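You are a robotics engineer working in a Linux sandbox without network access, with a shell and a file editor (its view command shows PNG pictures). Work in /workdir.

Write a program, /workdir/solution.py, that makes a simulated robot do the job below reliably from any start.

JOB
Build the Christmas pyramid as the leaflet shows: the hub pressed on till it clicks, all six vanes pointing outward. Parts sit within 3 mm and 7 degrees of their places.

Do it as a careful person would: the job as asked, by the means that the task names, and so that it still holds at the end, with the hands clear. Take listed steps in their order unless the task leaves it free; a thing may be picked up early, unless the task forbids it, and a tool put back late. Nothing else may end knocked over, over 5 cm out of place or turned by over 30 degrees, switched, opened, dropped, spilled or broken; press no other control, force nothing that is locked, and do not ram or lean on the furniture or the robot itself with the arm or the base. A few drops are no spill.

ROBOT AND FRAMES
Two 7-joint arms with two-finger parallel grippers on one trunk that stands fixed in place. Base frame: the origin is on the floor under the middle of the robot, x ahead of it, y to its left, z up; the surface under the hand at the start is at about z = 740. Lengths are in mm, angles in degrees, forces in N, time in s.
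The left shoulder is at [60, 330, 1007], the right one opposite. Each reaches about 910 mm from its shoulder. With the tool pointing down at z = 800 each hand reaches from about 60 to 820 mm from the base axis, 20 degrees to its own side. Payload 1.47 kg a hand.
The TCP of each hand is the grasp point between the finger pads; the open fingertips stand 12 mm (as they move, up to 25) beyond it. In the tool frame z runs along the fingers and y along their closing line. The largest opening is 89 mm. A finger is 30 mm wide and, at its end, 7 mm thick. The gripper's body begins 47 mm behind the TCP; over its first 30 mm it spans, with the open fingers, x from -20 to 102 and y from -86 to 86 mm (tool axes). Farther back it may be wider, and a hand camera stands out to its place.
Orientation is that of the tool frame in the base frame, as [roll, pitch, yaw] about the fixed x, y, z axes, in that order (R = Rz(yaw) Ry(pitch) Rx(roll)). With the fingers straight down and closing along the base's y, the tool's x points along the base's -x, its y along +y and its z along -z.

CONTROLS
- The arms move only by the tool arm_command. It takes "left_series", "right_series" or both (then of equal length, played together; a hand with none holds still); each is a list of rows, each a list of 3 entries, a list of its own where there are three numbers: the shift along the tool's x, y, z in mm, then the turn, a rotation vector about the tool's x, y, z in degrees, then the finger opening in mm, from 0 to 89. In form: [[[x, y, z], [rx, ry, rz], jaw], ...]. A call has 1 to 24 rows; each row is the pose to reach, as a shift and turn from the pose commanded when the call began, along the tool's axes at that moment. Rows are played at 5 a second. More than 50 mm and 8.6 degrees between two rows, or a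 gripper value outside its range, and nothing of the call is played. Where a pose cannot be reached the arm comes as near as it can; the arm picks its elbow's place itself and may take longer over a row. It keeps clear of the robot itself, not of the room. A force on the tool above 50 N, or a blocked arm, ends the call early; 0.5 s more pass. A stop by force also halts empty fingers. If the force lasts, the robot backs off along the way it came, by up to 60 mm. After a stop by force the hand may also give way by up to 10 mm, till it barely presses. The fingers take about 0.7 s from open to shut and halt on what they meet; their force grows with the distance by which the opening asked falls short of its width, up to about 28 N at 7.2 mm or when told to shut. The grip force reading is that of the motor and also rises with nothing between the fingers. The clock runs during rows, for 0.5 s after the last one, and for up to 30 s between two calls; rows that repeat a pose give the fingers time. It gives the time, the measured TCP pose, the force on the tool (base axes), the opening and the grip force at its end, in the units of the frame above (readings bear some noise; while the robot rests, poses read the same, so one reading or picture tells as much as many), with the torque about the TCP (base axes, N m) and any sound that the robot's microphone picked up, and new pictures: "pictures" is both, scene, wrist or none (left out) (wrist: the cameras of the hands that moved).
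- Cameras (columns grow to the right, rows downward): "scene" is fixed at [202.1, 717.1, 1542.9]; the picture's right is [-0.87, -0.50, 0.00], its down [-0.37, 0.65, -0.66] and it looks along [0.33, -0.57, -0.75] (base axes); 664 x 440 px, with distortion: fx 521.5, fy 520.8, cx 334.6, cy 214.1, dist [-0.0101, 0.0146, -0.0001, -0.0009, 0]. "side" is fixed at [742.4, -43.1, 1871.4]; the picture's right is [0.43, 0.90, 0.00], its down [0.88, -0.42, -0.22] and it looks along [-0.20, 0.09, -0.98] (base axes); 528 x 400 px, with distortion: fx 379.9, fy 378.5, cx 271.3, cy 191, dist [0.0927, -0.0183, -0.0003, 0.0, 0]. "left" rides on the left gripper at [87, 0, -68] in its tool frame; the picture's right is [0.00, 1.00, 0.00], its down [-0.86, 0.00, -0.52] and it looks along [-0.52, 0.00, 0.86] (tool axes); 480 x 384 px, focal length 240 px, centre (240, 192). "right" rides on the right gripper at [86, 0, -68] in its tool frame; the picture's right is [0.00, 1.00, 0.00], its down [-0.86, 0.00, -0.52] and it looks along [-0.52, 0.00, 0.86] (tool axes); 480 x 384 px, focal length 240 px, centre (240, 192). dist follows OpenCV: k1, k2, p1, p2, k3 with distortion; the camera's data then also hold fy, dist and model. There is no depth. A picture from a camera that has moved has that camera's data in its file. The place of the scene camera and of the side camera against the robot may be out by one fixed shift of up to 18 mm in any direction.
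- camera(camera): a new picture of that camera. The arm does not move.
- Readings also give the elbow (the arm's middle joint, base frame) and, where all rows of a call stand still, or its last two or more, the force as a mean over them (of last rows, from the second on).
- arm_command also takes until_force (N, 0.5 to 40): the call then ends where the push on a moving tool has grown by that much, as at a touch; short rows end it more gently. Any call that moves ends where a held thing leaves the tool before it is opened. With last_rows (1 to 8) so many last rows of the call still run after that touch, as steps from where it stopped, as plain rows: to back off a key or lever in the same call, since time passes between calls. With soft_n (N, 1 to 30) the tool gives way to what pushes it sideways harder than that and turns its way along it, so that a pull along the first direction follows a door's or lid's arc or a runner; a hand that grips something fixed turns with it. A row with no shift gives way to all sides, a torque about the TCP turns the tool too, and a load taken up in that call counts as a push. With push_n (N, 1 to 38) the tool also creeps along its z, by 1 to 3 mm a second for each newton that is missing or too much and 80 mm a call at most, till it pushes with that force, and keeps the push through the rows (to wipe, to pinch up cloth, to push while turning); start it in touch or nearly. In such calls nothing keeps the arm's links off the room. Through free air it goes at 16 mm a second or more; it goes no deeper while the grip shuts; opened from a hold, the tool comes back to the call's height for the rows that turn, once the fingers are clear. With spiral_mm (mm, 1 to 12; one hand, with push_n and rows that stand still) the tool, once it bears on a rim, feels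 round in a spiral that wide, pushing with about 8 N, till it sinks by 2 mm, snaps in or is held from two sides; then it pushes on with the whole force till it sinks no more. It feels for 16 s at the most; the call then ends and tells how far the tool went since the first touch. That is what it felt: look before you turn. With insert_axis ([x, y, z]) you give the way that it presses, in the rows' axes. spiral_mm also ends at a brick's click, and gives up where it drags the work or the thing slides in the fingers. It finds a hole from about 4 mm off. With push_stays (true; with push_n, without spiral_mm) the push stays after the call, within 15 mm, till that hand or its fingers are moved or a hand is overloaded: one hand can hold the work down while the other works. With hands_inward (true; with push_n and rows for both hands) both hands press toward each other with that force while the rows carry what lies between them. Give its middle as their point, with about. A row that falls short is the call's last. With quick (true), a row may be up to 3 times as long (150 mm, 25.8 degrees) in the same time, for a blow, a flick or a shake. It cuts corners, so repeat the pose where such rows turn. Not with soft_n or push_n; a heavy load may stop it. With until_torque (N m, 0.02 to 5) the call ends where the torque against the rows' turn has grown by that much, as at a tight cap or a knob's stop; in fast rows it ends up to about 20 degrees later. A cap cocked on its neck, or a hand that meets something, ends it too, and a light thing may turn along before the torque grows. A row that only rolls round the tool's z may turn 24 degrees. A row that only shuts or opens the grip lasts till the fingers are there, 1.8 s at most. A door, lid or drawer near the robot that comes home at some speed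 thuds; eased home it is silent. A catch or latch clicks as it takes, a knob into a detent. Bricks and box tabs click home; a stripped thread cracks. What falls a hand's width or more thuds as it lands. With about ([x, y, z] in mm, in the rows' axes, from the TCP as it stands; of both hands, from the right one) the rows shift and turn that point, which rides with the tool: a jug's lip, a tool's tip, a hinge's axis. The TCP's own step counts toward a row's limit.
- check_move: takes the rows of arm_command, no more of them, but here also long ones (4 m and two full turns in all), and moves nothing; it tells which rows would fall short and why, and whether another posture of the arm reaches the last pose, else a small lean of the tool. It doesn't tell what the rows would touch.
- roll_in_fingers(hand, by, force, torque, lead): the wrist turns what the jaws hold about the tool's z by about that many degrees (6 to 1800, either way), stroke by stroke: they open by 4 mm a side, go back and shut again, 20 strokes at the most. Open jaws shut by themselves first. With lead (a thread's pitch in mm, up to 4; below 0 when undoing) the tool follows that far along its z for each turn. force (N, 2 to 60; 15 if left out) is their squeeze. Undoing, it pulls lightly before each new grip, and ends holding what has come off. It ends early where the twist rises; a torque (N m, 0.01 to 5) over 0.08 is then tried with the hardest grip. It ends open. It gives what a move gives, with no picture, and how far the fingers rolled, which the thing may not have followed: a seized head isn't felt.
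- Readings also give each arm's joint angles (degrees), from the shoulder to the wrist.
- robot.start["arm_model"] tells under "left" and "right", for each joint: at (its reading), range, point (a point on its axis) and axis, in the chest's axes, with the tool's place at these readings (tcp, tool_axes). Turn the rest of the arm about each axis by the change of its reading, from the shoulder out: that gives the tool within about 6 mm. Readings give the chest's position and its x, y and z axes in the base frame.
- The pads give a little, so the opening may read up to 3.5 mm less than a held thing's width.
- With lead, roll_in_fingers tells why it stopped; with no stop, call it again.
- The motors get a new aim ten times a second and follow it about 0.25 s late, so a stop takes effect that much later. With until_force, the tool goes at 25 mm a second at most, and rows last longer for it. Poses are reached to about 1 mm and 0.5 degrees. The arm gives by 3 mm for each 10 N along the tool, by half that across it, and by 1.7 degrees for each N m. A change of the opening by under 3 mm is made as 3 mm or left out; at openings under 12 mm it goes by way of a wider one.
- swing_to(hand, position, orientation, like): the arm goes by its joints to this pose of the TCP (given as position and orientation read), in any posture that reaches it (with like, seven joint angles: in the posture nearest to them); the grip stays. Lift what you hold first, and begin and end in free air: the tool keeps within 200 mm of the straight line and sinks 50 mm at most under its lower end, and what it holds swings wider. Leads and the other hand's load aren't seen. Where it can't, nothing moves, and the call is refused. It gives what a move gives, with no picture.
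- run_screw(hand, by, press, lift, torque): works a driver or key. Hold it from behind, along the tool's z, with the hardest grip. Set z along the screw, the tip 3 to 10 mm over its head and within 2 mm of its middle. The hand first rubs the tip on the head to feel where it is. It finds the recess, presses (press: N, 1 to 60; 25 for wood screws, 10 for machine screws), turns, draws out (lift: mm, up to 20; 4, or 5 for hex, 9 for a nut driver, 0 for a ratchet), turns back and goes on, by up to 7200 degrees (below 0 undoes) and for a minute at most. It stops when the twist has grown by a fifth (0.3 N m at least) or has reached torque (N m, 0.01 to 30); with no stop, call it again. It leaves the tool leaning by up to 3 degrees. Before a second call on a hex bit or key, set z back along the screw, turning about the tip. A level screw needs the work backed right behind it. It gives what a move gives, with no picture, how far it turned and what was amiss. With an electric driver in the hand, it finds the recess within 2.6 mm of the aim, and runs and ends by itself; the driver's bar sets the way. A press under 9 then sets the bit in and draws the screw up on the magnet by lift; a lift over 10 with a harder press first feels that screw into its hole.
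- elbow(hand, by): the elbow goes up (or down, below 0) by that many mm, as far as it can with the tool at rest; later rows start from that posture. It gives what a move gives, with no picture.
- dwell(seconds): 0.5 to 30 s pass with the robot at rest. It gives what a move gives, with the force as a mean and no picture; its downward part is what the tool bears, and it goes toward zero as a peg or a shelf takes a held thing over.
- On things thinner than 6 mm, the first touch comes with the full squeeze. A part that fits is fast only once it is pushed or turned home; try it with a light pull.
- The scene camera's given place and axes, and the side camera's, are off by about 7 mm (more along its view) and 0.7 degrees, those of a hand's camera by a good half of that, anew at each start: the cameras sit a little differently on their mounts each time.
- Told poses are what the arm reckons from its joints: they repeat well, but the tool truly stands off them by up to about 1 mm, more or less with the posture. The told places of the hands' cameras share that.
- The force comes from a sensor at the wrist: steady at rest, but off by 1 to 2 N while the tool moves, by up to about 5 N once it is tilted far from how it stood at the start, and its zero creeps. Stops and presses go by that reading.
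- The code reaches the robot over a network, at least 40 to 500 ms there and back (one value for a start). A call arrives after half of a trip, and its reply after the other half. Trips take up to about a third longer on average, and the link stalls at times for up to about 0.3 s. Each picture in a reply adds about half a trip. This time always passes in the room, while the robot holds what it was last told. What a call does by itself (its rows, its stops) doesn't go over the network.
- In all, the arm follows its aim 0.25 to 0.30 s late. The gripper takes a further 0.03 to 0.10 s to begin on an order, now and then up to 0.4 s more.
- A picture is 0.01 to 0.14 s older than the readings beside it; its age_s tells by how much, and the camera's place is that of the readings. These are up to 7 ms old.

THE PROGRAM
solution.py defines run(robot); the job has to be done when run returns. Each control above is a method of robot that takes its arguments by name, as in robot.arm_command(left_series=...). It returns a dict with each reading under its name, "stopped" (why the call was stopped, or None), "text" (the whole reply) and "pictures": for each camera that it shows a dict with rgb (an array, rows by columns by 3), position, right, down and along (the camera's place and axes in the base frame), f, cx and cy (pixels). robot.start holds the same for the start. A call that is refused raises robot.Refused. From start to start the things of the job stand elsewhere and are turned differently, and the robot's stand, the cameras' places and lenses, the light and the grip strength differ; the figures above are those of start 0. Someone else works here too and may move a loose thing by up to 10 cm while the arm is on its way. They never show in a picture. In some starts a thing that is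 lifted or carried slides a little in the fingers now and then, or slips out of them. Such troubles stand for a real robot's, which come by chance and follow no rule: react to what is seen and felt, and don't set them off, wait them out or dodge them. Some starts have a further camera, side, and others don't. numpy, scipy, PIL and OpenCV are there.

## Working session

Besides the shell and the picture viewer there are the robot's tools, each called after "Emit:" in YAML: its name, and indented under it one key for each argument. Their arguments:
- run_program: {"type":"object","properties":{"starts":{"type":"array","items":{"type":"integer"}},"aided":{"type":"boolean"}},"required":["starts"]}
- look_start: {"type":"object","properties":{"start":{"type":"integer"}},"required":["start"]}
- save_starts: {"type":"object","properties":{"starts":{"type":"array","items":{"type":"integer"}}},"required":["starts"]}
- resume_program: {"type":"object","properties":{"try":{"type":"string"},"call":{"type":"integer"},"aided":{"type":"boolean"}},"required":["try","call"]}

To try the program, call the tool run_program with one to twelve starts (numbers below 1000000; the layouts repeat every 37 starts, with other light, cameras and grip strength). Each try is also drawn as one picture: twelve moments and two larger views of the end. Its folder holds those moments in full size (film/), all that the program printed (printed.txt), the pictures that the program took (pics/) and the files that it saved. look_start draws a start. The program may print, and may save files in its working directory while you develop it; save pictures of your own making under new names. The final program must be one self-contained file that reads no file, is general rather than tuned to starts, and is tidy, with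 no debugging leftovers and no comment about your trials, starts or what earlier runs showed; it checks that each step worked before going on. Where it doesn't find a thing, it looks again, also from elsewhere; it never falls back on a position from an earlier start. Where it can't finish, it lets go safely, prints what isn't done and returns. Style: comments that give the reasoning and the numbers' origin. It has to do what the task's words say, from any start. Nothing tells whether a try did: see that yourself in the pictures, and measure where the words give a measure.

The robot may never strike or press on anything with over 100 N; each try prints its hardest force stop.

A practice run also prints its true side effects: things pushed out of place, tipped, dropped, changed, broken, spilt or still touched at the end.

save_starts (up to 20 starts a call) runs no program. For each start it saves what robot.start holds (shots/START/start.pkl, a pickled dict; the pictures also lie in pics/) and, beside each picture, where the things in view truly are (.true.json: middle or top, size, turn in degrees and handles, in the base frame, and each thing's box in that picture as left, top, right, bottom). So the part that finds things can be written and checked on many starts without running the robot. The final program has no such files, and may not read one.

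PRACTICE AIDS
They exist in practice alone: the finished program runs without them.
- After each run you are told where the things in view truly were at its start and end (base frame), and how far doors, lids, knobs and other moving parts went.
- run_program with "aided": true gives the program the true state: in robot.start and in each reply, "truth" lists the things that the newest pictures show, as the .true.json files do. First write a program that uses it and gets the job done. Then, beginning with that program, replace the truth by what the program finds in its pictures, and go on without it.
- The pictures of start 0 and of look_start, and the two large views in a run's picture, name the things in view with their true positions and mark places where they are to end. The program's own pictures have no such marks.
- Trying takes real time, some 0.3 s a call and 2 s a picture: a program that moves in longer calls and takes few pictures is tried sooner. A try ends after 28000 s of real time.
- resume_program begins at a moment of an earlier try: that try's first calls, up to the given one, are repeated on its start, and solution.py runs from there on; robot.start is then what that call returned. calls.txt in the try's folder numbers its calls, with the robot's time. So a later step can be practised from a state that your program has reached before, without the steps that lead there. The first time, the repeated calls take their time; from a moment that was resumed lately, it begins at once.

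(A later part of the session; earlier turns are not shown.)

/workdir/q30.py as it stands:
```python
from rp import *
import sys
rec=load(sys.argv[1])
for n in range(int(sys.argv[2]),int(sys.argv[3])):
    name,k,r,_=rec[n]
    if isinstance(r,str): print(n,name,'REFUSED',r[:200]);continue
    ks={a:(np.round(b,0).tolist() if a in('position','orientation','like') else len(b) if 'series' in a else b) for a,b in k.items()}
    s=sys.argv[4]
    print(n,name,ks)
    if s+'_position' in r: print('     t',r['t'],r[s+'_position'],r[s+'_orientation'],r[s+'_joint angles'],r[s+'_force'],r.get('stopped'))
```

Emit:
run_program:
  starts: [215,216,217,218,219,220,221,222,224,225,226,260]

```text
start 215: the program ran to its end; ended at 1586 s after 1072 calls; force stops 0; side effects: none; picture: runs/038_start215/film.png
truly, at the start (base frame, mm): pyramid base middle [641.0, 0.0, 760.0], turned -61.0 degrees; platter spindle middle [739.0, 428.0, 825.0], turned 49.0 degrees; little fir middle [405.0, 292.0, 770.0], turned -31.0 degrees; little fir middle [552.0, 417.0, 770.0], turned 177.0 degrees; little fir middle [433.0, 94.0, 770.0], turned 141.0 degrees; turned post middle [598.0, 262.0, 822.0], turned -83.0 degrees; turned post middle [605.0, 202.0, 822.0], turned -83.0 degrees; red bridge bar middle [434.0, -27.0, 748.0], turned -115.0 degrees; red candle middle [481.0, 308.0, 781.0], turned -83.0 degrees; red candle middle [489.0, 248.0, 781.0], turned -83.0 degrees; red candle middle [496.0, 189.0, 781.0], turned -83.0 degrees; red candle middle [536.0, 315.0, 781.0], turned -83.0 degrees; wooden vane middle [447.0, -362.0, 749.0], turned -155.0 degrees; wooden vane middle [745.0, -186.0, 749.0], turned 96.0 degrees; wooden vane middle [810.0,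 -289.0, 749.0], turned 124.0 degrees; wooden vane middle [657.0, -438.0, 750.0], turned -13.0 degrees
truly, at the end (base frame, mm): pyramid base middle [641.0, 0.0, 760.0], turned -61.0 degrees; platter spindle middle [641.0, 0.0, 839.0], turned -2.0 degrees; little fir middle [640.0, -33.0, 801.0], turned -102.0 degrees; little fir middle [613.0, 17.0, 801.0], turned 112.0 degrees; little fir middle [670.0, 15.0, 801.0], turned -173.0 degrees; turned post middle [677.0, -65.0, 824.0], turned 87.0 degrees; turned post middle [606.0, 65.0, 824.0], turned -88.0 degrees; red bridge bar middle [642.0, 0.0, 892.0], turned -61.0 degrees; red candle middle [555.0, 25.0, 802.0], turned -147.0 degrees; red candle middle [728.0, -26.0, 802.0], turned -22.0 degrees; red candle middle [616.0, -87.0, 802.0], turned 90.0 degrees; red candle middle [667.0, 87.0, 802.0], turned -70.0 degrees; wooden vane middle [614.0, 55.0, 956.0], turned 117.0 degrees; wooden vane middle [581.0, 3.0, 956.0], turned 177.0 degrees; wooden vane middle [609.0, -51.0, 956.0], turned -123.0 degrees; wooden vane middle [669.0, -55.0, 956.0], turned -63.0 degrees
The pyramid is built.

start 216: the program ran to its end; ended at 1526 s after 1156 calls; force stops 0; side effects: none; picture: runs/038_start216/film.png
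truly, at the start (base frame, mm): pyramid base middle [684.0, -17.0, 760.0], turned -109.0 degrees; platter spindle middle [794.0, 255.0, 833.0], turned 169.0 degrees; little fir middle [558.0, 364.0, 770.0], turned 157.0 degrees; little fir middle [605.0, 355.0, 770.0], turned 152.0 degrees; little fir middle [422.0, 193.0, 751.0], turned 86.0 degrees; turned post middle [623.0, 210.0, 822.0], turned -90.0 degrees; turned post middle [623.0, 150.0, 822.0], turned -90.0 degrees; red bridge bar middle [500.0, -7.0, 748.0], turned 109.0 degrees; red candle middle [513.0, 270.0, 781.0], turned -90.0 degrees; red candle middle [513.0, 210.0, 781.0], turned -90.0 degrees; red candle middle [513.0, 150.0, 781.0], turned -90.0 degrees; red candle middle [568.0, 270.0, 781.0], turned -90.0 degrees; wooden vane middle [740.0, -227.0, 760.0], turned -97.0 degrees; wooden vane middle [668.0, -257.0, 768.0], turned -90.0 degrees; wooden vane middle [503.0, -439.0, 749.0], turned -48.0 degrees; wooden vane middle [469.0, -306.0, 749.0], turned -153.0 degrees
truly, at the end (base frame, mm): pyramid base middle [662.0, -14.0, 760.0], turned -117.0 degrees; platter spindle middle [662.0, -14.0, 839.0], turned -173.0 degrees; little fir middle [659.0, 18.0, 801.0], turned -140.0 degrees; little fir middle [636.0, -34.0, 801.0], turned 137.0 degrees; little fir middle [692.0, -28.0, 801.0], turned -86.0 degrees; turned post middle [628.0, -80.0, 824.0], turned -76.0 degrees; turned post middle [696.0, 51.0, 824.0], turned -27.0 degrees; red bridge bar middle [663.0, -15.0, 892.0], turned 63.0 degrees; red candle middle [576.0, -42.0, 802.0], turned -145.0 degrees; red candle middle [748.0, 13.0, 802.0], turned 25.0 degrees; red candle middle [689.0, -100.0, 802.0], turned -119.0 degrees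; red candle middle [635.0, 72.0, 802.0], turned 127.0 degrees; wooden vane middle [690.0, 40.0, 956.0], turned 63.0 degrees; wooden vane middle [723.0, -11.0, 956.0], turned 3.0 degrees; wooden vane middle [635.0, -69.0, 956.0], turned -117.0 degrees; wooden vane middle [629.0, 36.0, 956.0], turned 123.0 degrees
The pyramid is built.

start 217: the program ran to its end; ended at 1886 s after 1115 calls; force stops 0; side effects: none; picture: runs/038_start217/film.png
truly, at the start (base frame, mm): pyramid base middle [657.0, 31.0, 760.0], turned -177.0 degrees; platter spindle middle [726.0, 402.0, 833.0], turned -59.0 degrees; little fir middle [495.0, 140.0, 770.0], turned 118.0 degrees; little fir middle [729.0, 207.0, 770.0], turned 79.0 degrees; little fir middle [651.0, 164.0, 770.0], turned -141.0 degrees; turned post middle [589.0, 346.0, 822.0], turned -87.0 degrees; turned post middle [593.0, 286.0, 822.0], turned -87.0 degrees; red bridge bar middle [466.0, 6.0, 748.0], turned -81.0 degrees; red candle middle [476.0, 399.0, 781.0], turned -87.0 degrees; red candle middle [479.0, 339.0, 781.0], turned -87.0 degrees; red candle middle [483.0, 279.0, 781.0], turned -87.0 degrees; red candle middle [531.0, 402.0, 781.0], turned -87.0 degrees; wooden vane middle [603.0, -157.0, 768.0], turned -90.0 degrees; wooden vane middle [556.0, -363.0, 749.0], turned 88.0 degrees; wooden vane middle [769.0, -223.0, 760.0], turned 153.0 degrees; wooden vane middle [503.0, -309.0, 749.0], turned -57.0 degrees
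truly, at the end (base frame, mm): pyramid base middle [657.0, 31.0, 760.0], turned -177.0 degrees; platter spindle middle [658.0, 31.0, 839.0], turned -113.0 degrees; little fir middle [662.0, -2.0, 801.0], turned 122.0 degrees; little fir middle [628.0, 44.0, 801.0], turned 101.0 degrees; little fir middle [684.0, 51.0, 801.0], turned -133.0 degrees; turned post middle [731.0, 34.0, 824.0], turned 141.0 degrees; turned post middle [583.0, 27.0, 824.0], turned -124.0 degrees; red bridge bar middle [658.0, 30.0, 892.0], turned -177.0 degrees; red candle middle [590.0, 91.0, 802.0], turned -4.0 degrees; red candle middle [718.0, 98.0, 802.0], turned 61.0 degrees; red candle middle [725.0, -30.0, 802.0], turned -84.0 degrees; red candle middle [597.0, -36.0, 802.0], turned 74.0 degrees; wooden vane middle [718.0, 43.0, 956.0], turned 13.0 degrees; wooden vane middle [640.0, -28.0, 956.0], turned -107.0 degrees; wooden vane middle [699.0, -15.0, 956.0], turned -48.0 degrees; wooden vane middle [676.0, 89.0, 956.0], turned 73.0 degrees
The pyramid is built.

start 218: the program ran to its end; ended at 1621 s after 1058 calls; force stops 0; side effects: none; picture: runs/038_start218/film.png
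truly, at the start (base frame, mm): pyramid base middle [553.0, -64.0, 760.0], turned -84.0 degrees; platter spindle middle [429.0, 383.0, 833.0], turned -102.0 degrees; little fir middle [631.0, 364.0, 770.0], turned 93.0 degrees; little fir middle [445.0, 80.0, 770.0], turned -174.0 degrees; little fir middle [362.0, 140.0, 770.0], turned 80.0 degrees; turned post middle [558.0, 205.0, 822.0], turned -91.0 degrees; turned post middle [558.0, 145.0, 822.0], turned -91.0 degrees; red bridge bar middle [407.0, -45.0, 748.0], turned 80.0 degrees; red candle middle [449.0, 266.0, 781.0], turned -91.0 degrees; red candle middle [448.0, 206.0, 781.0], turned -91.0 degrees; red candle middle [448.0, 146.0, 781.0], turned -91.0 degrees; red candle middle [504.0, 266.0, 781.0], turned -91.0 degrees; wooden vane middle [533.0, -230.0, 760.0], turned -6.0 degrees; wooden vane middle [783.0, -258.0, 749.0], turned 99.0 degrees; wooden vane middle [703.0, -116.0, 749.0], turned 115.0 degrees; wooden vane middle [420.0, -324.0, 749.0], turned -162.0 degrees
truly, at the end (base frame, mm): pyramid base middle [554.0, -64.0, 760.0], turned -84.0 degrees; platter spindle middle [554.0, -64.0, 839.0], turned 99.0 degrees; little fir middle [533.0, -38.0, 801.0], turned 178.0 degrees; little fir middle [586.0, -59.0, 801.0], turned -176.0 degrees; little fir middle [542.0, -94.0, 801.0], turned 35.0 degrees; turned post middle [547.0, 10.0, 824.0], turned -90.0 degrees; turned post middle [561.0, -137.0, 824.0], turned -115.0 degrees; red bridge bar middle [554.0, -64.0, 892.0], turned 96.0 degrees; red candle middle [484.0, -7.0, 802.0], turned 169.0 degrees; red candle middle [611.0, 6.0, 802.0], turned -79.0 degrees; red candle middle [624.0, -121.0, 802.0], turned -29.0 degrees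; red candle middle [496.0, -134.0, 802.0], turned 127.0 degrees; wooden vane middle [600.0, -24.0, 956.0], turned 40.0 degrees; wooden vane middle [507.0, -104.0, 956.0], turned -140.0 degrees; wooden vane middle [496.0, -43.0, 956.0], turned 160.0 degrees; wooden vane middle [543.0, -4.0, 956.0], turned 100.0 degrees
The pyramid is built.

start 219: the program ran to its end; ended at 1813 s after 1408 calls; force stops 0; side effects: none; picture: runs/038_start219/film.png
truly, at the start (base frame, mm): pyramid base middle [691.0, -48.0, 760.0], turned 65.0 degrees; platter spindle middle [782.0, 277.0, 833.0], turned -125.0 degrees; little fir middle [541.0, 359.0, 770.0], turned 67.0 degrees; little fir middle [440.0, 233.0, 770.0], turned -141.0 degrees; little fir middle [648.0, 390.0, 770.0], turned 45.0 degrees; turned post middle [643.0, 204.0, 822.0], turned -99.0 degrees; turned post middle [634.0, 145.0, 822.0], turned -99.0 degrees; red bridge bar middle [491.0, -69.0, 748.0], turned 73.0 degrees; red candle middle [544.0, 281.0, 781.0], turned -99.0 degrees; red candle middle [534.0, 222.0, 781.0], turned -99.0 degrees; red candle middle [525.0, 162.0, 781.0], turned -99.0 degrees; red candle middle [598.0, 272.0, 781.0], turned -99.0 degrees; wooden vane middle [802.0, -233.0, 749.0], turned 96.0 degrees; wooden vane middle [452.0, -319.0, 749.0], turned 88.0 degrees; wooden vane middle [733.0, -257.0, 768.0], turned -90.0 degrees; wooden vane middle [500.0, -434.0, 749.0], turned -109.0 degrees
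truly, at the end (base frame, mm): pyramid base middle [664.0, -47.0, 760.0], turned 55.0 degrees; platter spindle middle [664.0, -47.0, 839.0], turned 174.0 degrees; little fir middle [635.0, -60.0, 801.0], turned 58.0 degrees; little fir middle [691.0, -66.0, 801.0], turned -39.0 degrees; little fir middle [668.0, -14.0, 801.0], turned 9.0 degrees; turned post middle [707.0, 14.0, 824.0], turned -2.0 degrees; turned post middle [622.0, -107.0, 824.0], turned -131.0 degrees; red bridge bar middle [665.0, -47.0, 892.0], turned 55.0 degrees; red candle middle [754.0, -31.0, 802.0], turned -26.0 degrees; red candle middle [648.0, 42.0, 802.0], turned 173.0 degrees; red candle middle [680.0, -136.0, 802.0], turned -106.0 degrees; red candle middle [575.0, -63.0, 802.0], turned -128.0 degrees; wooden vane middle [631.0, -98.0, 956.0], turned -124.0 degrees; wooden vane middle [638.0, 8.0, 956.0], turned 116.0 degrees; wooden vane middle [699.0, 4.0, 956.0], turned 56.0 degrees; wooden vane middle [692.0, -102.0, 956.0], turned -64.0 degrees
Trying again: the right arm finds no clear way.
Trying again: the vane does not find its hole.
Trying again: the vane does not find its hole.
Trying again: the vane has slid in the fingers.
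The pyramid is built.

start 220: the program ran to its end; ended at 1449 s after 1076 calls; force stops 0; side effects: none; picture: runs/038_start220/film.png
truly, at the start (base frame, mm): pyramid base middle [626.0, 36.0, 760.0], turned -82.0 degrees; platter spindle middle [678.0, 415.0, 833.0], turned 158.0 degrees; little fir middle [587.0, 450.0, 770.0], turned 89.0 degrees; little fir middle [394.0, 382.0, 770.0], turned 180.0 degrees; little fir middle [466.0, 455.0, 751.0], turned 7.0 degrees; turned post middle [573.0, 310.0, 822.0], turned -90.0 degrees; turned post middle [573.0, 250.0, 822.0], turned -90.0 degrees; red bridge bar middle [430.0, 66.0, 748.0], turned 77.0 degrees; red candle middle [463.0, 370.0, 781.0], turned -90.0 degrees; red candle middle [463.0, 310.0, 781.0], turned -90.0 degrees; red candle middle [463.0, 250.0, 781.0], turned -90.0 degrees; red candle middle [518.0, 370.0, 781.0], turned -90.0 degrees; wooden vane middle [504.0, -153.0, 760.0], turned 16.0 degrees; wooden vane middle [593.0, -190.0, 768.0], turned -93.0 degrees; wooden vane middle [869.0, -209.0, 749.0], turned 6.0 degrees; wooden vane middle [427.0, -245.0, 749.0], turned -92.0 degrees
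truly, at the end (base frame, mm): pyramid base middle [626.0, 36.0, 760.0], turned -82.0 degrees; platter spindle middle [626.0, 36.0, 839.0], turned 97.0 degrees; little fir middle [659.0, 39.0, 801.0], turned 73.0 degrees; little fir middle [614.0, 5.0, 801.0], turned 52.0 degrees; little fir middle [606.0, 62.0, 801.0], turned -23.0 degrees; turned post middle [616.0, 109.0, 824.0], turned -111.0 degrees; turned post middle [637.0, -38.0, 824.0], turned -16.0 degrees; red bridge bar middle [627.0, 36.0, 892.0], turned 98.0 degrees; red candle middle [554.0, 90.0, 802.0], turned 164.0 degrees; red candle middle [572.0, -37.0, 802.0], turned 124.0 degrees; red candle middle [699.0, -19.0, 802.0], turned -50.0 degrees; red candle middle [681.0, 108.0, 802.0], turned -42.0 degrees; wooden vane middle [674.0, 74.0, 956.0], turned 39.0 degrees; wooden vane middle [683.0, 13.0, 956.0], turned -21.0 degrees; wooden vane middle [569.0, 58.0, 956.0], turned 159.0 degrees; wooden vane middle [578.0, -2.0, 956.0], turned -141.0 degrees
The pyramid is built.

start 221: the program ran to its end; ended at 1757 s after 1208 calls; force stops 0; side effects: none; picture: runs/038_start221/film.png
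truly, at the start (base frame, mm): pyramid base middle [461.0, -74.0, 760.0], turned 88.0 degrees; platter spindle middle [530.0, 150.0, 838.0], turned -87.0 degrees; little fir middle [389.0, 286.0, 770.0], turned -74.0 degrees; little fir middle [572.0, 332.0, 770.0], turned -140.0 degrees; little fir middle [237.0, 192.0, 770.0], turned 153.0 degrees; turned post middle [443.0, 146.0, 822.0], turned -87.0 degrees; turned post middle [446.0, 86.0, 822.0], turned -87.0 degrees; red bridge bar middle [244.0, -33.0, 748.0], turned -84.0 degrees; red candle middle [330.0, 201.0, 781.0], turned -87.0 degrees; red candle middle [333.0, 141.0, 781.0], turned -87.0 degrees; red candle middle [336.0, 81.0, 781.0], turned -87.0 degrees; red candle middle [385.0, 203.0, 781.0], turned -87.0 degrees; wooden vane middle [362.0, -216.0, 749.0], turned 169.0 degrees; wooden vane middle [544.0, -228.0, 749.0], turned -34.0 degrees; wooden vane middle [267.0, -383.0, 749.0], turned -145.0 degrees; wooden vane middle [266.0, -463.0, 749.0], turned 33.0 degrees
truly, at the end (base frame, mm): pyramid base middle [461.0, -74.0, 760.0], turned 88.0 degrees; platter spindle middle [461.0, -74.0, 839.0], turned -153.0 degrees; little fir middle [446.0, -45.0, 801.0], turned -142.0 degrees; little fir middle [443.0, -102.0, 801.0], turned 50.0 degrees; little fir middle [494.0, -76.0, 801.0], turned 110.0 degrees; turned post middle [458.0, -148.0, 824.0], turned -168.0 degrees; turned post middle [464.0, 0.0, 824.0], turned -100.0 degrees; red bridge bar middle [461.0, -74.0, 892.0], turned -92.0 degrees; red candle middle [395.0, -136.0, 802.0], turned -106.0 degrees; red candle middle [399.0, -8.0, 802.0], turned 52.0 degrees; red candle middle [527.0, -13.0, 802.0], turned -43.0 degrees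; red candle middle [523.0, -140.0, 802.0], turned -72.0 degrees; wooden vane middle [410.0, -41.0, 956.0], turned 147.0 degrees; wooden vane middle [406.0, -102.0, 956.0], turned -153.0 degrees; wooden vane middle [458.0, -136.0, 956.0], turned -93.0 degrees; wooden vane middle [512.0, -108.0, 956.0], turned -33.0 degrees
Trying again: something is no longer where it was.
Trying again: the vane is not where it was.
The pyramid is built.

start 222: the program ran to its end; ended at 1516 s after 1109 calls; force stops 0; side effects: none; picture: runs/038_start222/film.png
truly, at the start (base frame, mm): pyramid base middle [608.0, 77.0, 760.0], turned -94.0 degrees; platter spindle middle [617.0, 450.0, 833.0], turned -9.0 degrees; little fir middle [476.0, 123.0, 770.0], turned 63.0 degrees; little fir middle [627.0, 206.0, 751.0], turned 178.0 degrees; little fir middle [432.0, 195.0, 770.0], turned -3.0 degrees; turned post middle [527.0, 342.0, 822.0], turned -94.0 degrees; turned post middle [523.0, 282.0, 822.0], turned -94.0 degrees; red bridge bar middle [423.0, 50.0, 748.0], turned -90.0 degrees; red candle middle [422.0, 410.0, 781.0], turned -94.0 degrees; red candle middle [418.0, 350.0, 781.0], turned -94.0 degrees; red candle middle [413.0, 290.0, 781.0], turned -94.0 degrees; red candle middle [477.0, 406.0, 781.0], turned -94.0 degrees; wooden vane middle [426.0, -116.0, 749.0], turned 72.0 degrees; wooden vane middle [368.0, -41.0, 749.0], turned 84.0 degrees; wooden vane middle [635.0, -110.0, 760.0], turned -129.0 degrees; wooden vane middle [585.0, -360.0, 760.0], turned 28.0 degrees
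truly, at the end (base frame, mm): pyramid base middle [608.0, 77.0, 760.0], turned -94.0 degrees; platter spindle middle [608.0, 77.0, 839.0], turned -33.0 degrees; little fir middle [641.0, 75.0, 801.0], turned -179.0 degrees; little fir middle [590.0, 50.0, 801.0], turned -158.0 degrees; little fir middle [593.0, 106.0, 801.0], turned -76.0 degrees; turned post middle [603.0, 3.0, 824.0], turned -86.0 degrees; turned post middle [613.0, 151.0, 824.0], turned -111.0 degrees; red bridge bar middle [608.0, 77.0, 892.0], turned -94.0 degrees; red candle middle [540.0, 18.0, 802.0], turned 113.0 degrees; red candle middle [667.0, 9.0, 802.0], turned -8.0 degrees; red candle middle [548.0, 145.0, 802.0], turned 122.0 degrees; red candle middle [676.0, 137.0, 802.0], turned -94.0 degrees; wooden vane middle [613.0, 139.0, 956.0], turned 86.0 degrees; wooden vane middle [558.0, 112.0, 956.0], turned 146.0 degrees; wooden vane middle [659.0, 43.0, 956.0], turned -34.0 degrees; wooden vane middle [663.0, 104.0, 956.0], turned 26.0 degrees
Trying again: the fir could not be brought to a seat as it was held.
The pyramid is built.

start 224: the program ran to its end; ended at 1491 s after 1102 calls; force stops 0; side effects: none; picture: runs/038_start224/film.png
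truly, at the start (base frame, mm): pyramid base middle [538.0, -6.0, 760.0], turned 158.0 degrees; platter spindle middle [644.0, 280.0, 833.0], turned 78.0 degrees; little fir middle [357.0, -134.0, 770.0], turned -145.0 degrees; little fir middle [347.0, 374.0, 770.0], turned -14.0 degrees; little fir middle [710.0, 190.0, 770.0], turned -10.0 degrees; turned post middle [483.0, 236.0, 822.0], turned -95.0 degrees; turned post middle [478.0, 176.0, 822.0], turned -95.0 degrees; red bridge bar middle [328.0, 32.0, 748.0], turned -64.0 degrees; red candle middle [379.0, 305.0, 781.0], turned -95.0 degrees; red candle middle [374.0, 245.0, 781.0], turned -95.0 degrees; red candle middle [368.0, 185.0, 781.0], turned -95.0 degrees; red candle middle [433.0, 300.0, 781.0], turned -95.0 degrees; wooden vane middle [453.0, -257.0, 768.0], turned -90.0 degrees; wooden vane middle [676.0, -417.0, 749.0], turned -171.0 degrees; wooden vane middle [583.0, -257.0, 768.0], turned -90.0 degrees; wooden vane middle [347.0, -404.0, 749.0], turned -136.0 degrees
truly, at the end (base frame, mm): pyramid base middle [538.0, -6.0, 760.0], turned 158.0 degrees; platter spindle middle [538.0, -6.0, 839.0], turned 37.0 degrees; little fir middle [558.0, -32.0, 801.0], turned 108.0 degrees; little fir middle [550.0, 24.0, 801.0], turned 37.0 degrees; little fir middle [505.0, -10.0, 801.0], turned 25.0 degrees; turned post middle [469.0, 21.0, 824.0], turned -128.0 degrees; turned post middle [607.0, -34.0, 824.0], turned -62.0 degrees; red bridge bar middle [538.0, -7.0, 892.0], turned -22.0 degrees; red candle middle [455.0, -42.0, 802.0], turned -126.0 degrees; red candle middle [502.0, 77.0, 802.0], turned -15.0 degrees; red candle middle [574.0, -89.0, 802.0], turned -143.0 degrees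; red candle middle [621.0, 30.0, 802.0], turned -63.0 degrees; wooden vane middle [591.0, -37.0, 956.0], turned -30.0 degrees; wooden vane middle [538.0, -68.0, 956.0], turned -90.0 degrees; wooden vane middle [591.0, 24.0, 956.0], turned 30.0 degrees; wooden vane middle [485.0, 24.0, 956.0], turned 150.0 degrees
Trying again: the fingers missed the bar.
Trying again: the bar is not where it was.
The pyramid is built.

start 225: the program ran to its end; ended at 1770 s after 1108 calls; force stops 0; side effects: none; picture: runs/038_start225/film.png
truly, at the start (base frame, mm): pyramid base middle [645.0, 13.0, 760.0], turned -111.0 degrees; platter spindle middle [787.0, 311.0, 833.0], turned 58.0 degrees; little fir middle [448.0, 414.0, 770.0], turned 149.0 degrees; little fir middle [423.0, 215.0, 751.0], turned -108.0 degrees; little fir middle [671.0, 387.0, 770.0], turned 0.0 degrees; turned post middle [623.0, 260.0, 822.0], turned -90.0 degrees; turned post middle [623.0, 200.0, 822.0], turned -90.0 degrees; red bridge bar middle [469.0, 50.0, 748.0], turned -79.0 degrees; red candle middle [513.0, 320.0, 781.0], turned -90.0 degrees; red candle middle [513.0, 260.0, 781.0], turned -90.0 degrees; red candle middle [513.0, 200.0, 781.0], turned -90.0 degrees; red candle middle [568.0, 320.0, 781.0], turned -90.0 degrees; wooden vane middle [737.0, -144.0, 756.0], turned 173.0 degrees; wooden vane middle [460.0, -331.0, 749.0], turned 123.0 degrees; wooden vane middle [549.0, -233.0, 750.0], turned -102.0 degrees; wooden vane middle [478.0, -236.0, 749.0], turned -20.0 degrees
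truly, at the end (base frame, mm): pyramid base middle [629.0, 16.0, 760.0], turned -107.0 degrees; platter spindle middle [630.0, 16.0, 839.0], turned 73.0 degrees; little fir middle [661.0, 6.0, 801.0], turned -166.0 degrees; little fir middle [605.0, -6.0, 801.0], turned -45.0 degrees; little fir middle [622.0, 48.0, 801.0], turned -1.0 degrees; turned post middle [608.0, -55.0, 824.0], turned -160.0 degrees; turned post middle [651.0, 87.0, 824.0], turned -124.0 degrees; red bridge bar middle [630.0, 16.0, 892.0], turned -107.0 degrees; red candle middle [587.0, 96.0, 802.0], turned 116.0 degrees; red candle middle [550.0, -27.0, 802.0], turned -133.0 degrees; red candle middle [672.0, -63.0, 802.0], turned -83.0 degrees; red candle middle [709.0, 59.0, 802.0], turned -46.0 degrees; wooden vane middle [653.0, 73.0, 956.0], turned 68.0 degrees; wooden vane middle [607.0, -41.0, 956.0], turned -112.0 degrees; wooden vane middle [668.0, -32.0, 956.0], turned -52.0 degrees; wooden vane middle [592.0, 64.0, 956.0], turned 128.0 degrees
The pyramid is built.

start 226: the program ran to its end; ended at 1621 s after 1110 calls; force stops 0; side effects: none; picture: runs/038_start226/film.png
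truly, at the start (base frame, mm): pyramid base middle [660.0, -16.0, 760.0], turned -13.0 degrees; platter spindle middle [707.0, 204.0, 838.0], turned -89.0 degrees; little fir middle [546.0, 376.0, 770.0], turned -33.0 degrees; little fir middle [471.0, 325.0, 770.0], turned -147.0 degrees; little fir middle [811.0, 241.0, 770.0], turned -77.0 degrees; turned post middle [620.0, 202.0, 822.0], turned -89.0 degrees; turned post middle [621.0, 142.0, 822.0], turned -89.0 degrees; red bridge bar middle [471.0, -29.0, 748.0], turned 87.0 degrees; red candle middle [508.0, 260.0, 781.0], turned -89.0 degrees; red candle middle [510.0, 200.0, 781.0], turned -89.0 degrees; red candle middle [511.0, 140.0, 781.0], turned -89.0 degrees; red candle middle [563.0, 261.0, 781.0], turned -89.0 degrees; wooden vane middle [439.0, -313.0, 749.0], turned 96.0 degrees; wooden vane middle [744.0, -302.0, 760.0], turned -170.0 degrees; wooden vane middle [918.0, -332.0, 749.0], turned -45.0 degrees; wooden vane middle [541.0, -264.0, 749.0], turned 75.0 degrees
truly, at the end (base frame, mm): pyramid base middle [660.0, -16.0, 760.0], turned -13.0 degrees; platter spindle middle [661.0, -17.0, 839.0], turned -72.0 degrees; little fir middle [667.0, 16.0, 801.0], turned 25.0 degrees; little fir middle [685.0, -39.0, 801.0], turned -74.0 degrees; little fir middle [629.0, -27.0, 801.0], turned -91.0 degrees; turned post middle [588.0, 0.0, 824.0], turned -120.0 degrees; turned post middle [733.0, -33.0, 824.0], turned -144.0 degrees; red bridge bar middle [661.0, -16.0, 892.0], turned 167.0 degrees; red candle middle [584.0, -64.0, 802.0], turned 156.0 degrees; red candle middle [613.0, 60.0, 802.0], turned 102.0 degrees; red candle middle [708.0, -93.0, 802.0], turned -12.0 degrees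; red candle middle [737.0, 31.0, 802.0], turned 24.0 degrees; wooden vane middle [618.0, -61.0, 956.0], turned -134.0 degrees; wooden vane middle [678.0, -75.0, 956.0], turned -74.0 degrees; wooden vane middle [601.0, -2.0, 956.0], turned 166.0 degrees; wooden vane middle [644.0, 42.0, 956.0], turned 106.0 degrees
The pyramid is built.

start 260: the program ran to its end; ended at 1647 s after 1175 calls; force stops 0; side effects: none; picture: runs/038_start260/film.png
truly, at the start (base frame, mm): pyramid base middle [716.0, -42.0, 760.0], turned -102.0 degrees; platter spindle middle [882.0, 252.0, 833.0], turned 71.0 degrees; little fir middle [606.0, 352.0, 770.0], turned 153.0 degrees; little fir middle [522.0, 164.0, 770.0], turned -160.0 degrees; little fir middle [746.0, 352.0, 770.0], turned -63.0 degrees; turned post middle [723.0, 210.0, 822.0], turned -90.0 degrees; turned post middle [723.0, 150.0, 822.0], turned -90.0 degrees; red bridge bar middle [562.0, -3.0, 748.0], turned -93.0 degrees; red candle middle [613.0, 270.0, 781.0], turned -90.0 degrees; red candle middle [613.0, 210.0, 781.0], turned -90.0 degrees; red candle middle [613.0, 150.0, 781.0], turned -90.0 degrees; red candle middle [668.0, 270.0, 781.0], turned -90.0 degrees; wooden vane middle [872.0, -44.0, 749.0], turned 83.0 degrees; wooden vane middle [758.0, -205.0, 759.0], turned -166.0 degrees; wooden vane middle [914.0, -381.0, 749.0], turned -91.0 degrees; wooden vane middle [703.0, -387.0, 768.0], turned -90.0 degrees
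truly, at the end (base frame, mm): pyramid base middle [647.0, -56.0, 760.0], turned -112.0 degrees; platter spindle middle [647.0, -55.0, 839.0], turned 67.0 degrees; little fir middle [621.0, -75.0, 801.0], turned 144.0 degrees; little fir middle [678.0, -68.0, 801.0], turned 146.0 degrees; little fir middle [643.0, -23.0, 801.0], turned -80.0 degrees; turned post middle [676.0, 13.0, 824.0], turned -69.0 degrees; turned post middle [620.0, -124.0, 824.0], turned -78.0 degrees; red bridge bar middle [647.0, -55.0, 892.0], turned -112.0 degrees; red candle middle [613.0, 28.0, 802.0], turned -151.0 degrees; red candle middle [683.0, -139.0, 802.0], turned -71.0 degrees; red candle middle [731.0, -20.0, 802.0], turned 24.0 degrees; red candle middle [564.0, -91.0, 802.0], turned -119.0 degrees; wooden vane middle [612.0, -5.0, 956.0], turned 126.0 degrees; wooden vane middle [623.0, -111.0, 956.0], turned -114.0 degrees; wooden vane middle [586.0, -62.0, 956.0], turned -174.0 degrees; wooden vane middle [708.0, -49.0, 956.0], turned 6.0 degrees
Trying again: the fingers met something on their way to the base.
The pyramid is built.
```

```bash
cd /workdir; grep -l CRASH runs/038*/log.txt; grep -H "STRAYED\|UNSLID" runs/038*/log.txt | cut -c1-200; grep -H "MISHAP" runs/038*/log.txt | cut -c1-170; echo; grep -n "" runs/038_start219/log.txt | awk -F: '/no clear way/{f=1} {a[NR]=$0} END{}1' | grep -B8 -A90 "no clear way" | grep -v "line_up\|refused" | cut -d: -f2- | cut -c1-150
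```

```text
runs/038_start218/log.txt:1038 STRAYED left [ 14. -52. -0. 108. -31. 30. 73.] [ 41. 29. 5. -46. 141. -98. -168.]
runs/038_start219/log.txt:890 STRAYED left [ 5. 35. -2. 92. 105. 101. -15.] [-19. 2. 25. -1. -11. -10. -1.]
runs/038_start219/log.txt:929 STRAYED right [-10. 43. 12. 107. -17. -15. 10.] [ -2. 0. 6. 1. 20. 0. -20.]
runs/038_start219/log.txt:932 STRAYED right [-10. 43. 12. 107. -17. -15. 10.] [ -2. 0. 7. 1. 19. -0. -20.]
runs/038_start219/log.txt:935 STRAYED right [-10. 43. 12. 107. -17. -15. 10.] [ -3. 0. 7. 1. 19. -0. -20.]
runs/038_start219/log.txt:938 STRAYED right [-10. 43. 12. 107. -17. -15. 10.] [ -3. 0. 7. 1. 19. -0. -20.]
runs/038_start219/log.txt:941 STRAYED right [-10. 43. 12. 107. -17. -15. 10.] [ -3. 0. 7. 1. 19. -0. -20.]
runs/038_start219/log.txt:944 STRAYED right [-10. 43. 12. 107. -17. -15. 10.] [ -3. 0. 7. 1. 19. -0. -20.]
runs/038_start219/log.txt:947 STRAYED right [-10. 43. 12. 107. -17. -15. 10.] [ -3. 0. 7. 1. 19. -0. -20.]
runs/038_start219/log.txt:950 STRAYED right [-10. 43. 12. 107. -17. -15. 10.] [ -3. 0. 7. 1. 19. -0. -20.]
runs/038_start221/log.txt:1137 UNSLID 0.77 -> 0.81
runs/038_start219/log.txt:950 MISHAP the right arm finds no clear way
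runs/038_start219/log.txt:1158 MISHAP the vane does not find its hole
runs/038_start219/log.txt:1271 MISHAP the vane does not find its hole
runs/038_start219/log.txt:1332 MISHAP the vane has slid in the fingers
runs/038_start221/log.txt:683 MISHAP something is no longer where it was
runs/038_start221/log.txt:708 MISHAP the vane is not where it was
runs/038_start222/log.txt:207 MISHAP the fir could not be brought to a seat as it was held
runs/038_start224/log.txt:334 MISHAP the fingers missed the bar
runs/038_start224/log.txt:342 MISHAP the bar is not where it was
runs/038_start260/log.txt:473 MISHAP the fingers met something on their way to the base

929 STRAYED right [-10. 43. 12. 107. -17. -15. 10.] [ -2. 0. 6. 1. 20. 0. -20.]
932 STRAYED right [-10. 43. 12. 107. -17. -15. 10.] [ -2. 0. 7. 1. 19. -0. -20.]
935 STRAYED right [-10. 43. 12. 107. -17. -15. 10.] [ -3. 0. 7. 1. 19. -0. -20.]
938 STRAYED right [-10. 43. 12. 107. -17. -15. 10.] [ -3. 0. 7. 1. 19. -0. -20.]
941 STRAYED right [-10. 43. 12. 107. -17. -15. 10.] [ -3. 0. 7. 1. 19. -0. -20.]
944 STRAYED right [-10. 43. 12. 107. -17. -15. 10.] [ -3. 0. 7. 1. 19. -0. -20.]
947 STRAYED right [-10. 43. 12. 107. -17. -15. 10.] [ -3. 0. 7. 1. 19. -0. -20.]
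950 STRAYED right [-10. 43. 12. 107. -17. -15. 10.] [ -3. 0. 7. 1. 19. -0. -20.]
950 MISHAP the right arm finds no clear way
950 vane t=1262 cpu 145 4.6 rw9l-40t47(2.1,0.8)-rw9l-40t40(2.1,1.7) [ 803. -234. 749.] tilt 86
954 confirm vane merit 0.81 moved 1.6
954 [0.91 0.82] [ 803. -233.7 749.9] tilt 86.6
958 confirm vane merit 0.91 moved 2.9
958 [0.92 0.84] [ 802.5 -233.8 750.1] tilt 87.0
961 reach_in short 0.3 [-0.3 0.3 -0.1]
962 pinch width 8.8 of 8.8 [-0.4 0.3 -0.2]
966 held merit 0.89 [-0.3 -0.1 0.5 -1.3 -1.2 -0.1] width 9.2
966 deliver 1.3 rw9l-40t47(0.0,0.0)-rw9l-40t39(0.0,1.3)
978 rotor hub 0.81 3232 [0.3 0.2]
978 rotor spindle 0.87 1485 [2.7 0.4]
978 host [0.89] [ 0.2 0.3 -0.1 0.1 0.1 -0.1] eye [-151. 263. 77.]
986 work [0.92 0.85] slip [-0.3 -0. 0.7 -0.9 -1.1 -0. ] h 33.1
991 work [0.91 0.87] slip [-0.1 0. 0.7 -0.8 -1. -0.2] h 19.7
994 lower to -2.0 got 0.3 [-0.4 -0.1 3.5]
997 work [0.86 0.83] slip [-0.1 0.1 0.5 -0.7 -0.8 -0.2] h 0.2
1002 seated merit 0.86 [-0.4 -2. 1.8] [-4.8 3.6 -1.5]
1002 vane t=1335 cpu 157 5.6 rw9l120t35(0.5,0.9)=>lw2l-60t73(1.0,1.7) [ 837. -415. 752.] tilt 85
1007 confirm vane merit 0.79 moved 1.9
1007 [0.85 0.75] [ 837.5 -415.1 750.3] tilt 86.3
1010 confirm vane merit 0.92 moved 0.8
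1010 [0.9 0.79] [ 837.8 -415.1 750.2] tilt 86.4
1013 reach_in short 0.7 [-0.9 0.3 1.7]
1014 pinch width 9.2 of 8.8 [-0.7 0.6 1. ]
1018 held merit 0.84 [ 0. 0.4 0.5 -0.3 -0.7 -0. ] width 9.2
1018 deliver 3.9 rw9l120t34(0.0,0.0)=>lw2l50t68(1.1,1.3)
1037 held merit 0.85 [-0.3 0.2 0.8 -0.3 -0.9 0.3] width 9.2
1041 taker sees 0.92 [ 0.4 0.5 0.6 0.8 -0.4 -0.4]
1044 reach_in short 0.7 [-1.5 -0.2 0.6]
1045 pinch width 2.4 of 2.4 [-1.3 -0.1 0.6]
1052 held merit 0.84 [-0.4 -0. 0.3 0. -0. 0. ] width 2.4
1052 deliver 1.2 lw2l50t57(0.0,0.0)-lw2l50t68(0.0,1.2)
1060 rotor hub 0.78 683 [4.5 0.7]
1060 rotor spindle 0.78 485 [0.8 2.3]
1060 host [0.76] [-0.6 0.2 0.2 0. 0. -0.3] eye [ -40. -222. 60.]
1070 peeks 2
1074 work [0.9 0.75] slip [-1.5 0.1 0.3 -0.6 -0.8 -0.3] h 30.0
1079 work [0.93 0.63] slip [-1.2 0.1 0.1 -0.6 -0.4 -0.2] h 20.5
1082 ! l touch
1082 lower to -2.0 got 14.0 [-1.7 1.6 2.2]
1085 work [0.85 0.72] slip [-1.4 0.1 0.5 -0. -1.3 -0.1] h 13.7
1090 ! l touch
1090 lower to -2.0 got 13.8 [-1.6 1.4 2.6]
1093 work [0.85 0.71] slip [-1.2 0.1 0.4 0.2 -1.1 0.3] h 13.7
1098 ! l touch
1098 lower to -2.0 got 13.8 [-1.6 1.4 1.5]
1101 work [0.86 0.65] slip [-1. 0.2 0.3 -0.3 -1. -0.2] h 13.8
1106 ! l touch
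1106 lower to -2.0 got 13.4 [-1.4 2.1 1.8]
1109 work [0.87 0.65] slip [-1.4 0.1 0.5 -0.2 -1.1 -0.2] h 13.7
1114 ! l touch
1114 lower to -2.0 got 13.9 [-1.9 1.4 1.9]
1117 work [0.85 0.7 ] slip [-1.4 0.1 0.6 -0.1 -1.3 -0.1] h 13.6
1122 ! l touch
1122 lower to -2.0 got 13.6 [-1.4 1.7 2. ]
1125 work [0.86 0.74] slip [-1.5 0.2 0.6 0.1 -1.2 -0.1] h 13.6
1130 ! l touch
1130 lower to -2.0 got 13.5 [-1.9 1.8 1.7]
1133 work [0.84 0.71] slip [-1.4 0.1 0.5 -0.3 -1.2 -0.1] h 13.5
1138 ! l touch
1138 lower to -2.0 got 13.5 [-1.8 1.4 1.9]
1141 work [0.84 0.72] slip [-1.4 0.1 0.4 -0.2 -1.4 -0.4] h 13.6
1146 ! l touch
1146 lower to -2.0 got 13.6 [-1.9 1.5 2. ]
1149 work [0.86 0.71] slip [-1.4 0.1 0.5 -0.1 -1.2 -0.1] h 13.6
1154 ! l touch
1154 lower to -2.0 got 13.7 [-1.5 1.8 1.6]
1157 work [0.86 0.67] slip [-1.4 0.1 0.4 -0.2 -1. -0.2] h 13.6
1158 MISHAP the vane does not find its hole
1162 held merit 0.76 [-1. -0.2 -0.4 0. -0.7 0.2] width 2.4
1162 deliver 1.2 lw2l50t69(0.0,0.0)-lw2l50t69(0.0,1.2)
1174 rotor hub 0.78 2263 [2.1 1. ]
1174 rotor spindle 0.80 1320 [0.7 1.6]
1174 host [0.83] [ 0.1 0.4 -0.1 0. -0. -3.3] eye [ -52. -298. 77.]
1183 peeks 4
1187 work [0.87 0.72] slip [-1.5 -0.8 -0.1 -2. -0.2 0.3] h 29.4
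```

```bash
cd /workdir; export OMP_NUM_THREADS=1 OPENBLAS_NUM_THREADS=1; grep -H "STRAYED" runs/02[3-9]*/log.txt runs/03*/log.txt | cut -c6-200 | grep -v 038_start219; python q30.py 038_start218 1036 1041 left | cut -c1-220; python q30.py 038_start219 925 933 right | cut -c1-220;  sed -n '/^1187 /,$p' runs/038_start219/log.txt | grep -v "line_up\|refused\|touch" | cut -c1-130 | head -70
```

```text
028_start143/log.txt:907 STRAYED right [ -28. 75. 41. 60. 58. 95. -120.] [ 12. -6. -25. -2. 21. 12. -4.]
029_start147/log.txt:984 STRAYED left [ 95. -61. -68. 106. 33. 102. -160.] [-189. 99. 171. -2. 15. 15. -15.]
030_start159/log.txt:374 STRAYED left [ -21. 77. 29. 54. 57. 118. -120.] [ 10. -3. -22. -1. 18. 9. -4.]
030_start162/log.txt:374 STRAYED left [ -21. 78. 30. 54. 56. 116. -120.] [ 10. -3. -23. -1. 19. 10. -4.]
032_start159/log.txt:369 STRAYED left [ -21. 77. 29. 54. 56. 117. -120.] [ 10. -3. -22. -2. 18. 9. -4.]
036_start186/log.txt:1105 STRAYED right [ -4. -49. 2. 85. 19. 5. 92.] [-75. 3. -10. -6. 96. 48. -28.]
038_start218/log.txt:1038 STRAYED left [ 14. -52. -0. 108. -31. 30. 73.] [ 41. 29. 5. -46. 141. -98. -168.]
1036 swing_to {'hand': 'left', 'position': [352.0, 117.0, 1078.0], 'like': [70.0, 5.0, -9.0, 103.0, -36.0, 115.0, -49.0], 'orientation': [171.0, 56.0, -112.0]}
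     t 1581.6 [351.7, 116.7, 1078.3] [171.7, 56.4, -112.0] [68.1, 4.9, -7.0, 103.5, -36.8, 115.2, -49.0] [1.0, -2.7, -1.4] None
1037 swing_to {'hand': 'left', 'position': [477.0, 169.0, 1260.0], 'like': [41.0, -24.0, -4.0, 106.0, -34.0, 73.0, 12.0], 'orientation': [-150.0, -29.0, -36.0]}
     t 1583.8 [477.0, 169.4, 1260.6] [-150.0, -28.5, -35.9] [42.5, -23.5, -5.0, 105.5, -34.4, 73.2, 12.2] [0.9, -1.9, -1.3] None
1038 swing_to {'hand': 'left', 'position': [340.0, 298.0, 1582.0], 'like': [14.0, -52.0, -0.0, 108.0, -31.0, 30.0, 73.0], 'orientation': [80.0, -42.0, 98.0]}
     t 1587.9 [339.3, 297.9, 1582.2] [80.5, -42.0, 98.1] [55.1, -23.2, 4.6, 62.1, 109.7, -67.9, -95.0] [1.3, -2.8, -1.8] None
1039 swing_to {'hand': 'left', 'position': [356.0, 288.0, 1605.0], 'like': [54.0, -22.0, 5.0, 66.0, 102.0, -62.0, -81.0], 'orientation': [73.0, -35.0, 103.0]}
     t 1589.2 [356.5, 287.6, 1604.7] [73.2, -34.5, 103.3] [51.1, -22.2, 5.7, 65.9, 103.8, -61.0, -81.2] [1.2, -2.8, -1.7] None
1040 swing_to {'hand': 'left', 'position': [371.0, 269.0, 1625.0], 'like': [52.0, -21.0, 5.0, 71.0, 94.0, -56.0, -66.0], 'orientation': [67.0, -28.0, 105.0]}
     t 1590.5 [370.9, 268.5, 1625.0] [67.0, -28.1, 104.8] [50.9, -21.0, 5.6, 70.0, 95.0, -55.5, -66.6] [1.3, -2.9, -1.9] None
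925 dwell {'seconds': 0.5}
     t 1233.3 [749.7, -251.2, 814.5] [152.8, -23.3, 61.9] [2.0, 38.9, 4.6, 104.8, -2.3, 1.2, -49.3] [-0.7, 0.5, 0.5] None
926 camera {'camera': 'right'}
927 swing_to {'hand': 'right', 'position': [759.0, -269.0, 814.0], 'like': [-5.0, 41.0, 9.0, 106.0, -10.0, -8.0, -16.0], 'orientation': [166.0, -39.0, 32.0]}
     t 1235.2 [759.4, -268.8, 813.1] [166.2, -39.3, 31.7] [-4.4, 41.3, 9.1, 106.1, -5.3, -7.9, -20.9] [-0.5, 0.7, 0.1] None
928 swing_to {'hand': 'right', 'position': [761.0, -275.0, 815.0], 'like': [-7.0, 42.0, 10.0, 106.0, -14.0, -11.0, -3.0], 'orientation': [176.0, -44.0, 17.0]}
     t 1236.3 [761.8, -275.3, 815.0] [176.4, -43.7, 16.6] [-7.8, 42.3, 13.0, 106.9, -0.9, -11.4, -15.7] [-0.8, 1.0, -0.5] None
929 swing_to {'hand': 'right', 'position': [763.0, -280.0, 817.0], 'like': [-10.0, 43.0, 12.0, 107.0, -17.0, -15.0, 10.0], 'orientation': [-171.0, -45.0, -1.0]}
     t 1237.7 [763.3, -280.4, 816.3] [-170.9, -45.4, -0.3] [-12.1, 43.4, 18.1, 107.5, 2.7, -14.5, -10.3] [-0.5, 0.8, 0.0] None
930 swing_to {'hand': 'right', 'position': [764.0, -280.0, 818.0], 'like': [-11.0, 43.0, 16.0, 107.0, -4.0, -15.0, -4.0], 'orientation': [-171.0, -46.0, -0.0]}
     t 1238.7 [764.2, -279.9, 817.6] [-171.0, -45.5, -0.2] [-11.9, 43.4, 17.9, 107.3, 2.8, -14.3, -10.3] [-0.7, 0.5, 0.2] None
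931 swing_to {'hand': 'right', 'position': [764.0, -280.0, 818.0], 'like': [-11.0, 43.0, 14.0, 107.0, -10.0, -15.0, 3.0], 'orientation': [-171.0, -46.0, -1.0]}
     t 1239.6 [764.2, -279.9, 817.5] [-171.0, -45.5, -0.2] [-11.9, 43.4, 17.9, 107.3, 2.8, -14.3, -10.3] [-0.7, 0.7, 0.2] None
932 swing_to {'hand': 'right', 'position': [763.0, -280.0, 817.0], 'like': [-10.0, 43.0, 12.0, 107.0, -17.0, -15.0, 10.0], 'orientation': [-171.0, -45.0, -1.0]}
     t 1240.8 [763.0, -280.1, 816.4] [-170.6, -45.9, -0.5] [-12.6, 43.7, 18.6, 107.7, 2.4, -15.2, -10.4] [-0.5, 0.6, 0.5] None
1187 work [0.87 0.72] slip [-1.5 -0.8 -0.1 -2. -0.2 0.3] h 29.4
1192 work [0.9 0.69] slip [-1.1 0. -0.3 -0.6 -0.8 0. ] h 20.4
1195 lower to -2.0 got 13.9 [-1.7 1.5 2.6]
1198 work [0.84 0.67] slip [-1.1 0.1 -0.1 -0.1 -0.8 0.2] h 14.2
1203 lower to -2.0 got 14.5 [-1.5 1.6 2. ]
1206 work [0.82 0.68] slip [-0.9 0.1 0. 0.1 -1.1 0.5] h 14.3
1211 lower to -2.0 got 14.5 [-1.7 1.2 2.2]
1214 work [0.8 0.59] slip [-0.7 -0.8 -0.3 -1.8 -0.5 0.8] h 14.3
1219 lower to -2.0 got 14.3 [-1.9 1.7 2.2]
1222 work [0.82 0.68] slip [-0.8 0.1 0.1 0.1 -1.1 0.5] h 14.2
1227 lower to -2.0 got 14.3 [-1.4 1.6 2.2]
1230 work [0.81 0.67] slip [-1. -0. 0.1 0.2 -1.1 0.5] h 14.4
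1235 lower to -2.0 got 14.5 [-1.5 1.8 2.5]
1238 work [0.8 0.68] slip [-1.3 -0.1 -0.1 -0.2 -0.8 -0. ] h 14.5
1243 lower to -2.0 got 14.2 [-1.3 1.7 2.2]
1246 work [0.84 0.64] slip [-0.9 0. 0.2 0.3 -1.2 0.6] h 14.3
1251 lower to -2.0 got 14.3 [-1.7 1.7 2.3]
1254 work [0.8 0.69] slip [-1.2 0. -0.2 -0.2 -0.7 -0.3] h 14.2
1259 lower to -2.0 got 14.8 [-1.8 1.4 2.4]
1262 work [0.78 0.59] slip [-1. 0.1 -0.2 -0.1 -1. 0.1] h 14.4
1267 lower to -2.0 got 14.2 [-1.7 1.5 2.4]
1270 work [0.84 0.63] slip [-1.2 0.3 -0.1 -0. -1. -0.2] h 14.1
1271 MISHAP the vane does not find its hole
1275 held merit 0.72 [-1. -0.3 -0.4 0.1 -0.6 0.1] width 2.4
1275 deliver 1.2 lw2l50t69(0.0,0.0)-lw2l50t69(0.0,1.2)
1284 rotor hub 0.80 2276 [1.6 1.5]
1284 rotor spindle 0.80 1323 [0.7 0.4]
1284 host [0.85] [-0.2 0.1 -0. 0. -0. -3.7] eye [ -53. -298. 77.]
1293 peeks 4
1297 work [0.87 0.68] slip [-1.2 0.4 -0.1 -0.3 -0.6 -0.5] h 30.8
1302 work [0.91 0.67] slip [-1.2 0.1 -0.2 -0.6 -0.5 -0.1] h 20.5
1305 lower to -2.0 got 14.0 [-1.9 1.5 2. ]
1308 work [0.84 0.66] slip [-0.8 -0.1 -0. 0. -0.8 0.5] h 14.4
1313 lower to -2.0 got 14.4 [-1.5 1.6 2. ]
1316 work [0.82 0.65] slip [-1. 0.1 -0.2 -0.2 -0.6 0.1] h 14.3
1321 lower to -2.0 got 14.3 [-1.4 1.5 1.7]
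1324 work [0.82 0.66] slip [-1.1 0.1 -0.2 -0.2 -0.7 0. ] h 14.3
1329 lower to -2.0 got 17.4 [-1.6 1.5 2.3]
1332 SLID 0.42 -> 0.76 [-5.7 -0.5 3.4 -1.3 -0.7 0.3]
1332 work [0.83 0.76] slip [-5.7 -0.5 3.4 -1.3 -0.7 0.3] h 13.5
1332 MISHAP the vane has slid in the fingers
1336 held merit 0.79 [-0.1 -0.4 0.2 -0.3 0. 0.5] width 2.4
1336 deliver 1.4 lw2l50t69(0.0,0.0)-lw2l50t70(0.0,1.4)
1345 rotor hub 0.79 2241 [2.2 0.7]
1345 rotor spindle 0.81 1327 [0.6 0.4]
1345 host [0.83] [-0.1 0. 0.1 0. -0. -2.6] eye [ -53. -298. 76.]
1351 work [0.82 0.74] slip [-0.3 -0.3 0.3 -0.5 0.1 0.2] h 30.5
1356 work [0.85 0.76] slip [-0.1 -0.3 0.1 -0.5 0.2 0.2] h 20.4
1359 lower to -2.0 got 13.7 [-1.7 1.2 2. ]
1362 work [0.81 0.71] slip [-0.1 -0.4 0.1 -0.4 0.2 0.2] h 14.1
1367 lower to -2.0 got 14.2 [-2.1 1.4 2.4]
1370 work [0.76 0.69] slip [-0.1 -0.4 0.1 -0.4 0.1 0.2] h 13.9
1375 lower to -2.0 got 13.7 [-1.7 1.7 2.1]
1378 work [0.81 0.72] slip [-0.1 -0.3 0. -0.5 0.3 0.2] h 13.9
1383 lower to -2.0 got 1.9 [-2.1 1. 5.2]
1386 work [0.77 0.72] slip [-0.2 -0.3 0.1 -0.4 0. 0. ] h 1.3
1391 seated merit 0.62 [-0.2 0.5 0.1] [ 1.1 3.1 -2.8]
1406 refind base 0.60 4000 [0.6 0.1]
1406 rotor hub 0.75 4242 [0.8 0.8]
1406 rotor spindle 0.85 1592 [1.8 0.2]
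1406 final candle 0.82 [ 0.5 -0.5 1.3] [-0. -0.4 -0. ]
1406 final candle 0.84 [ 0.1 0. -0.3] [ 0.1 0.4 -0. ]
1406 final candle 0.82 [0.7 0.3 0.2] [ 0.5 -0.9 -0. ]
1406 final candle 0.85 [-0. -0.3 -0.5] [-0.1 -0.1 0. ]
1406 final vane 0.77 [-1.1 -1.3 0.4] [-0.7 3.4 0.6]
1406 final vane 0.73 [-0.5 -0.5 0.5] [-0.2 3.2 0.4]
1406 final vane 0.80 [0.1 0.2 0.7] [-0.2 3.1 -0.4]
1406 final vane 0.81 [-0.1 0.2 0.4] [ 0.3 3.1 -0.4]
1406 final vane 0.80 [-0.5 -0.5 0.8] [-0.4 3.9 -0.6]
1406 final vane 0.89 [0. 0.8 0.8] [ 0.5 3.4 -0.8]
```

```bash
cd /workdir; export OMP_NUM_THREADS=1 OPENBLAS_NUM_THREADS=1; cat q36.py; python q36.py 038_start219 1085 1093 1149
```

```text
from rp import *
import sys
R=Run(sys.argv[1]);R.view(next(i for i in range(8,40) if R.rec[i][0]=='camera'))
ims,l=R.show([int(a) for a in sys.argv[2:]],size=300,pad=30)
sheet(ims,labels=l)
```

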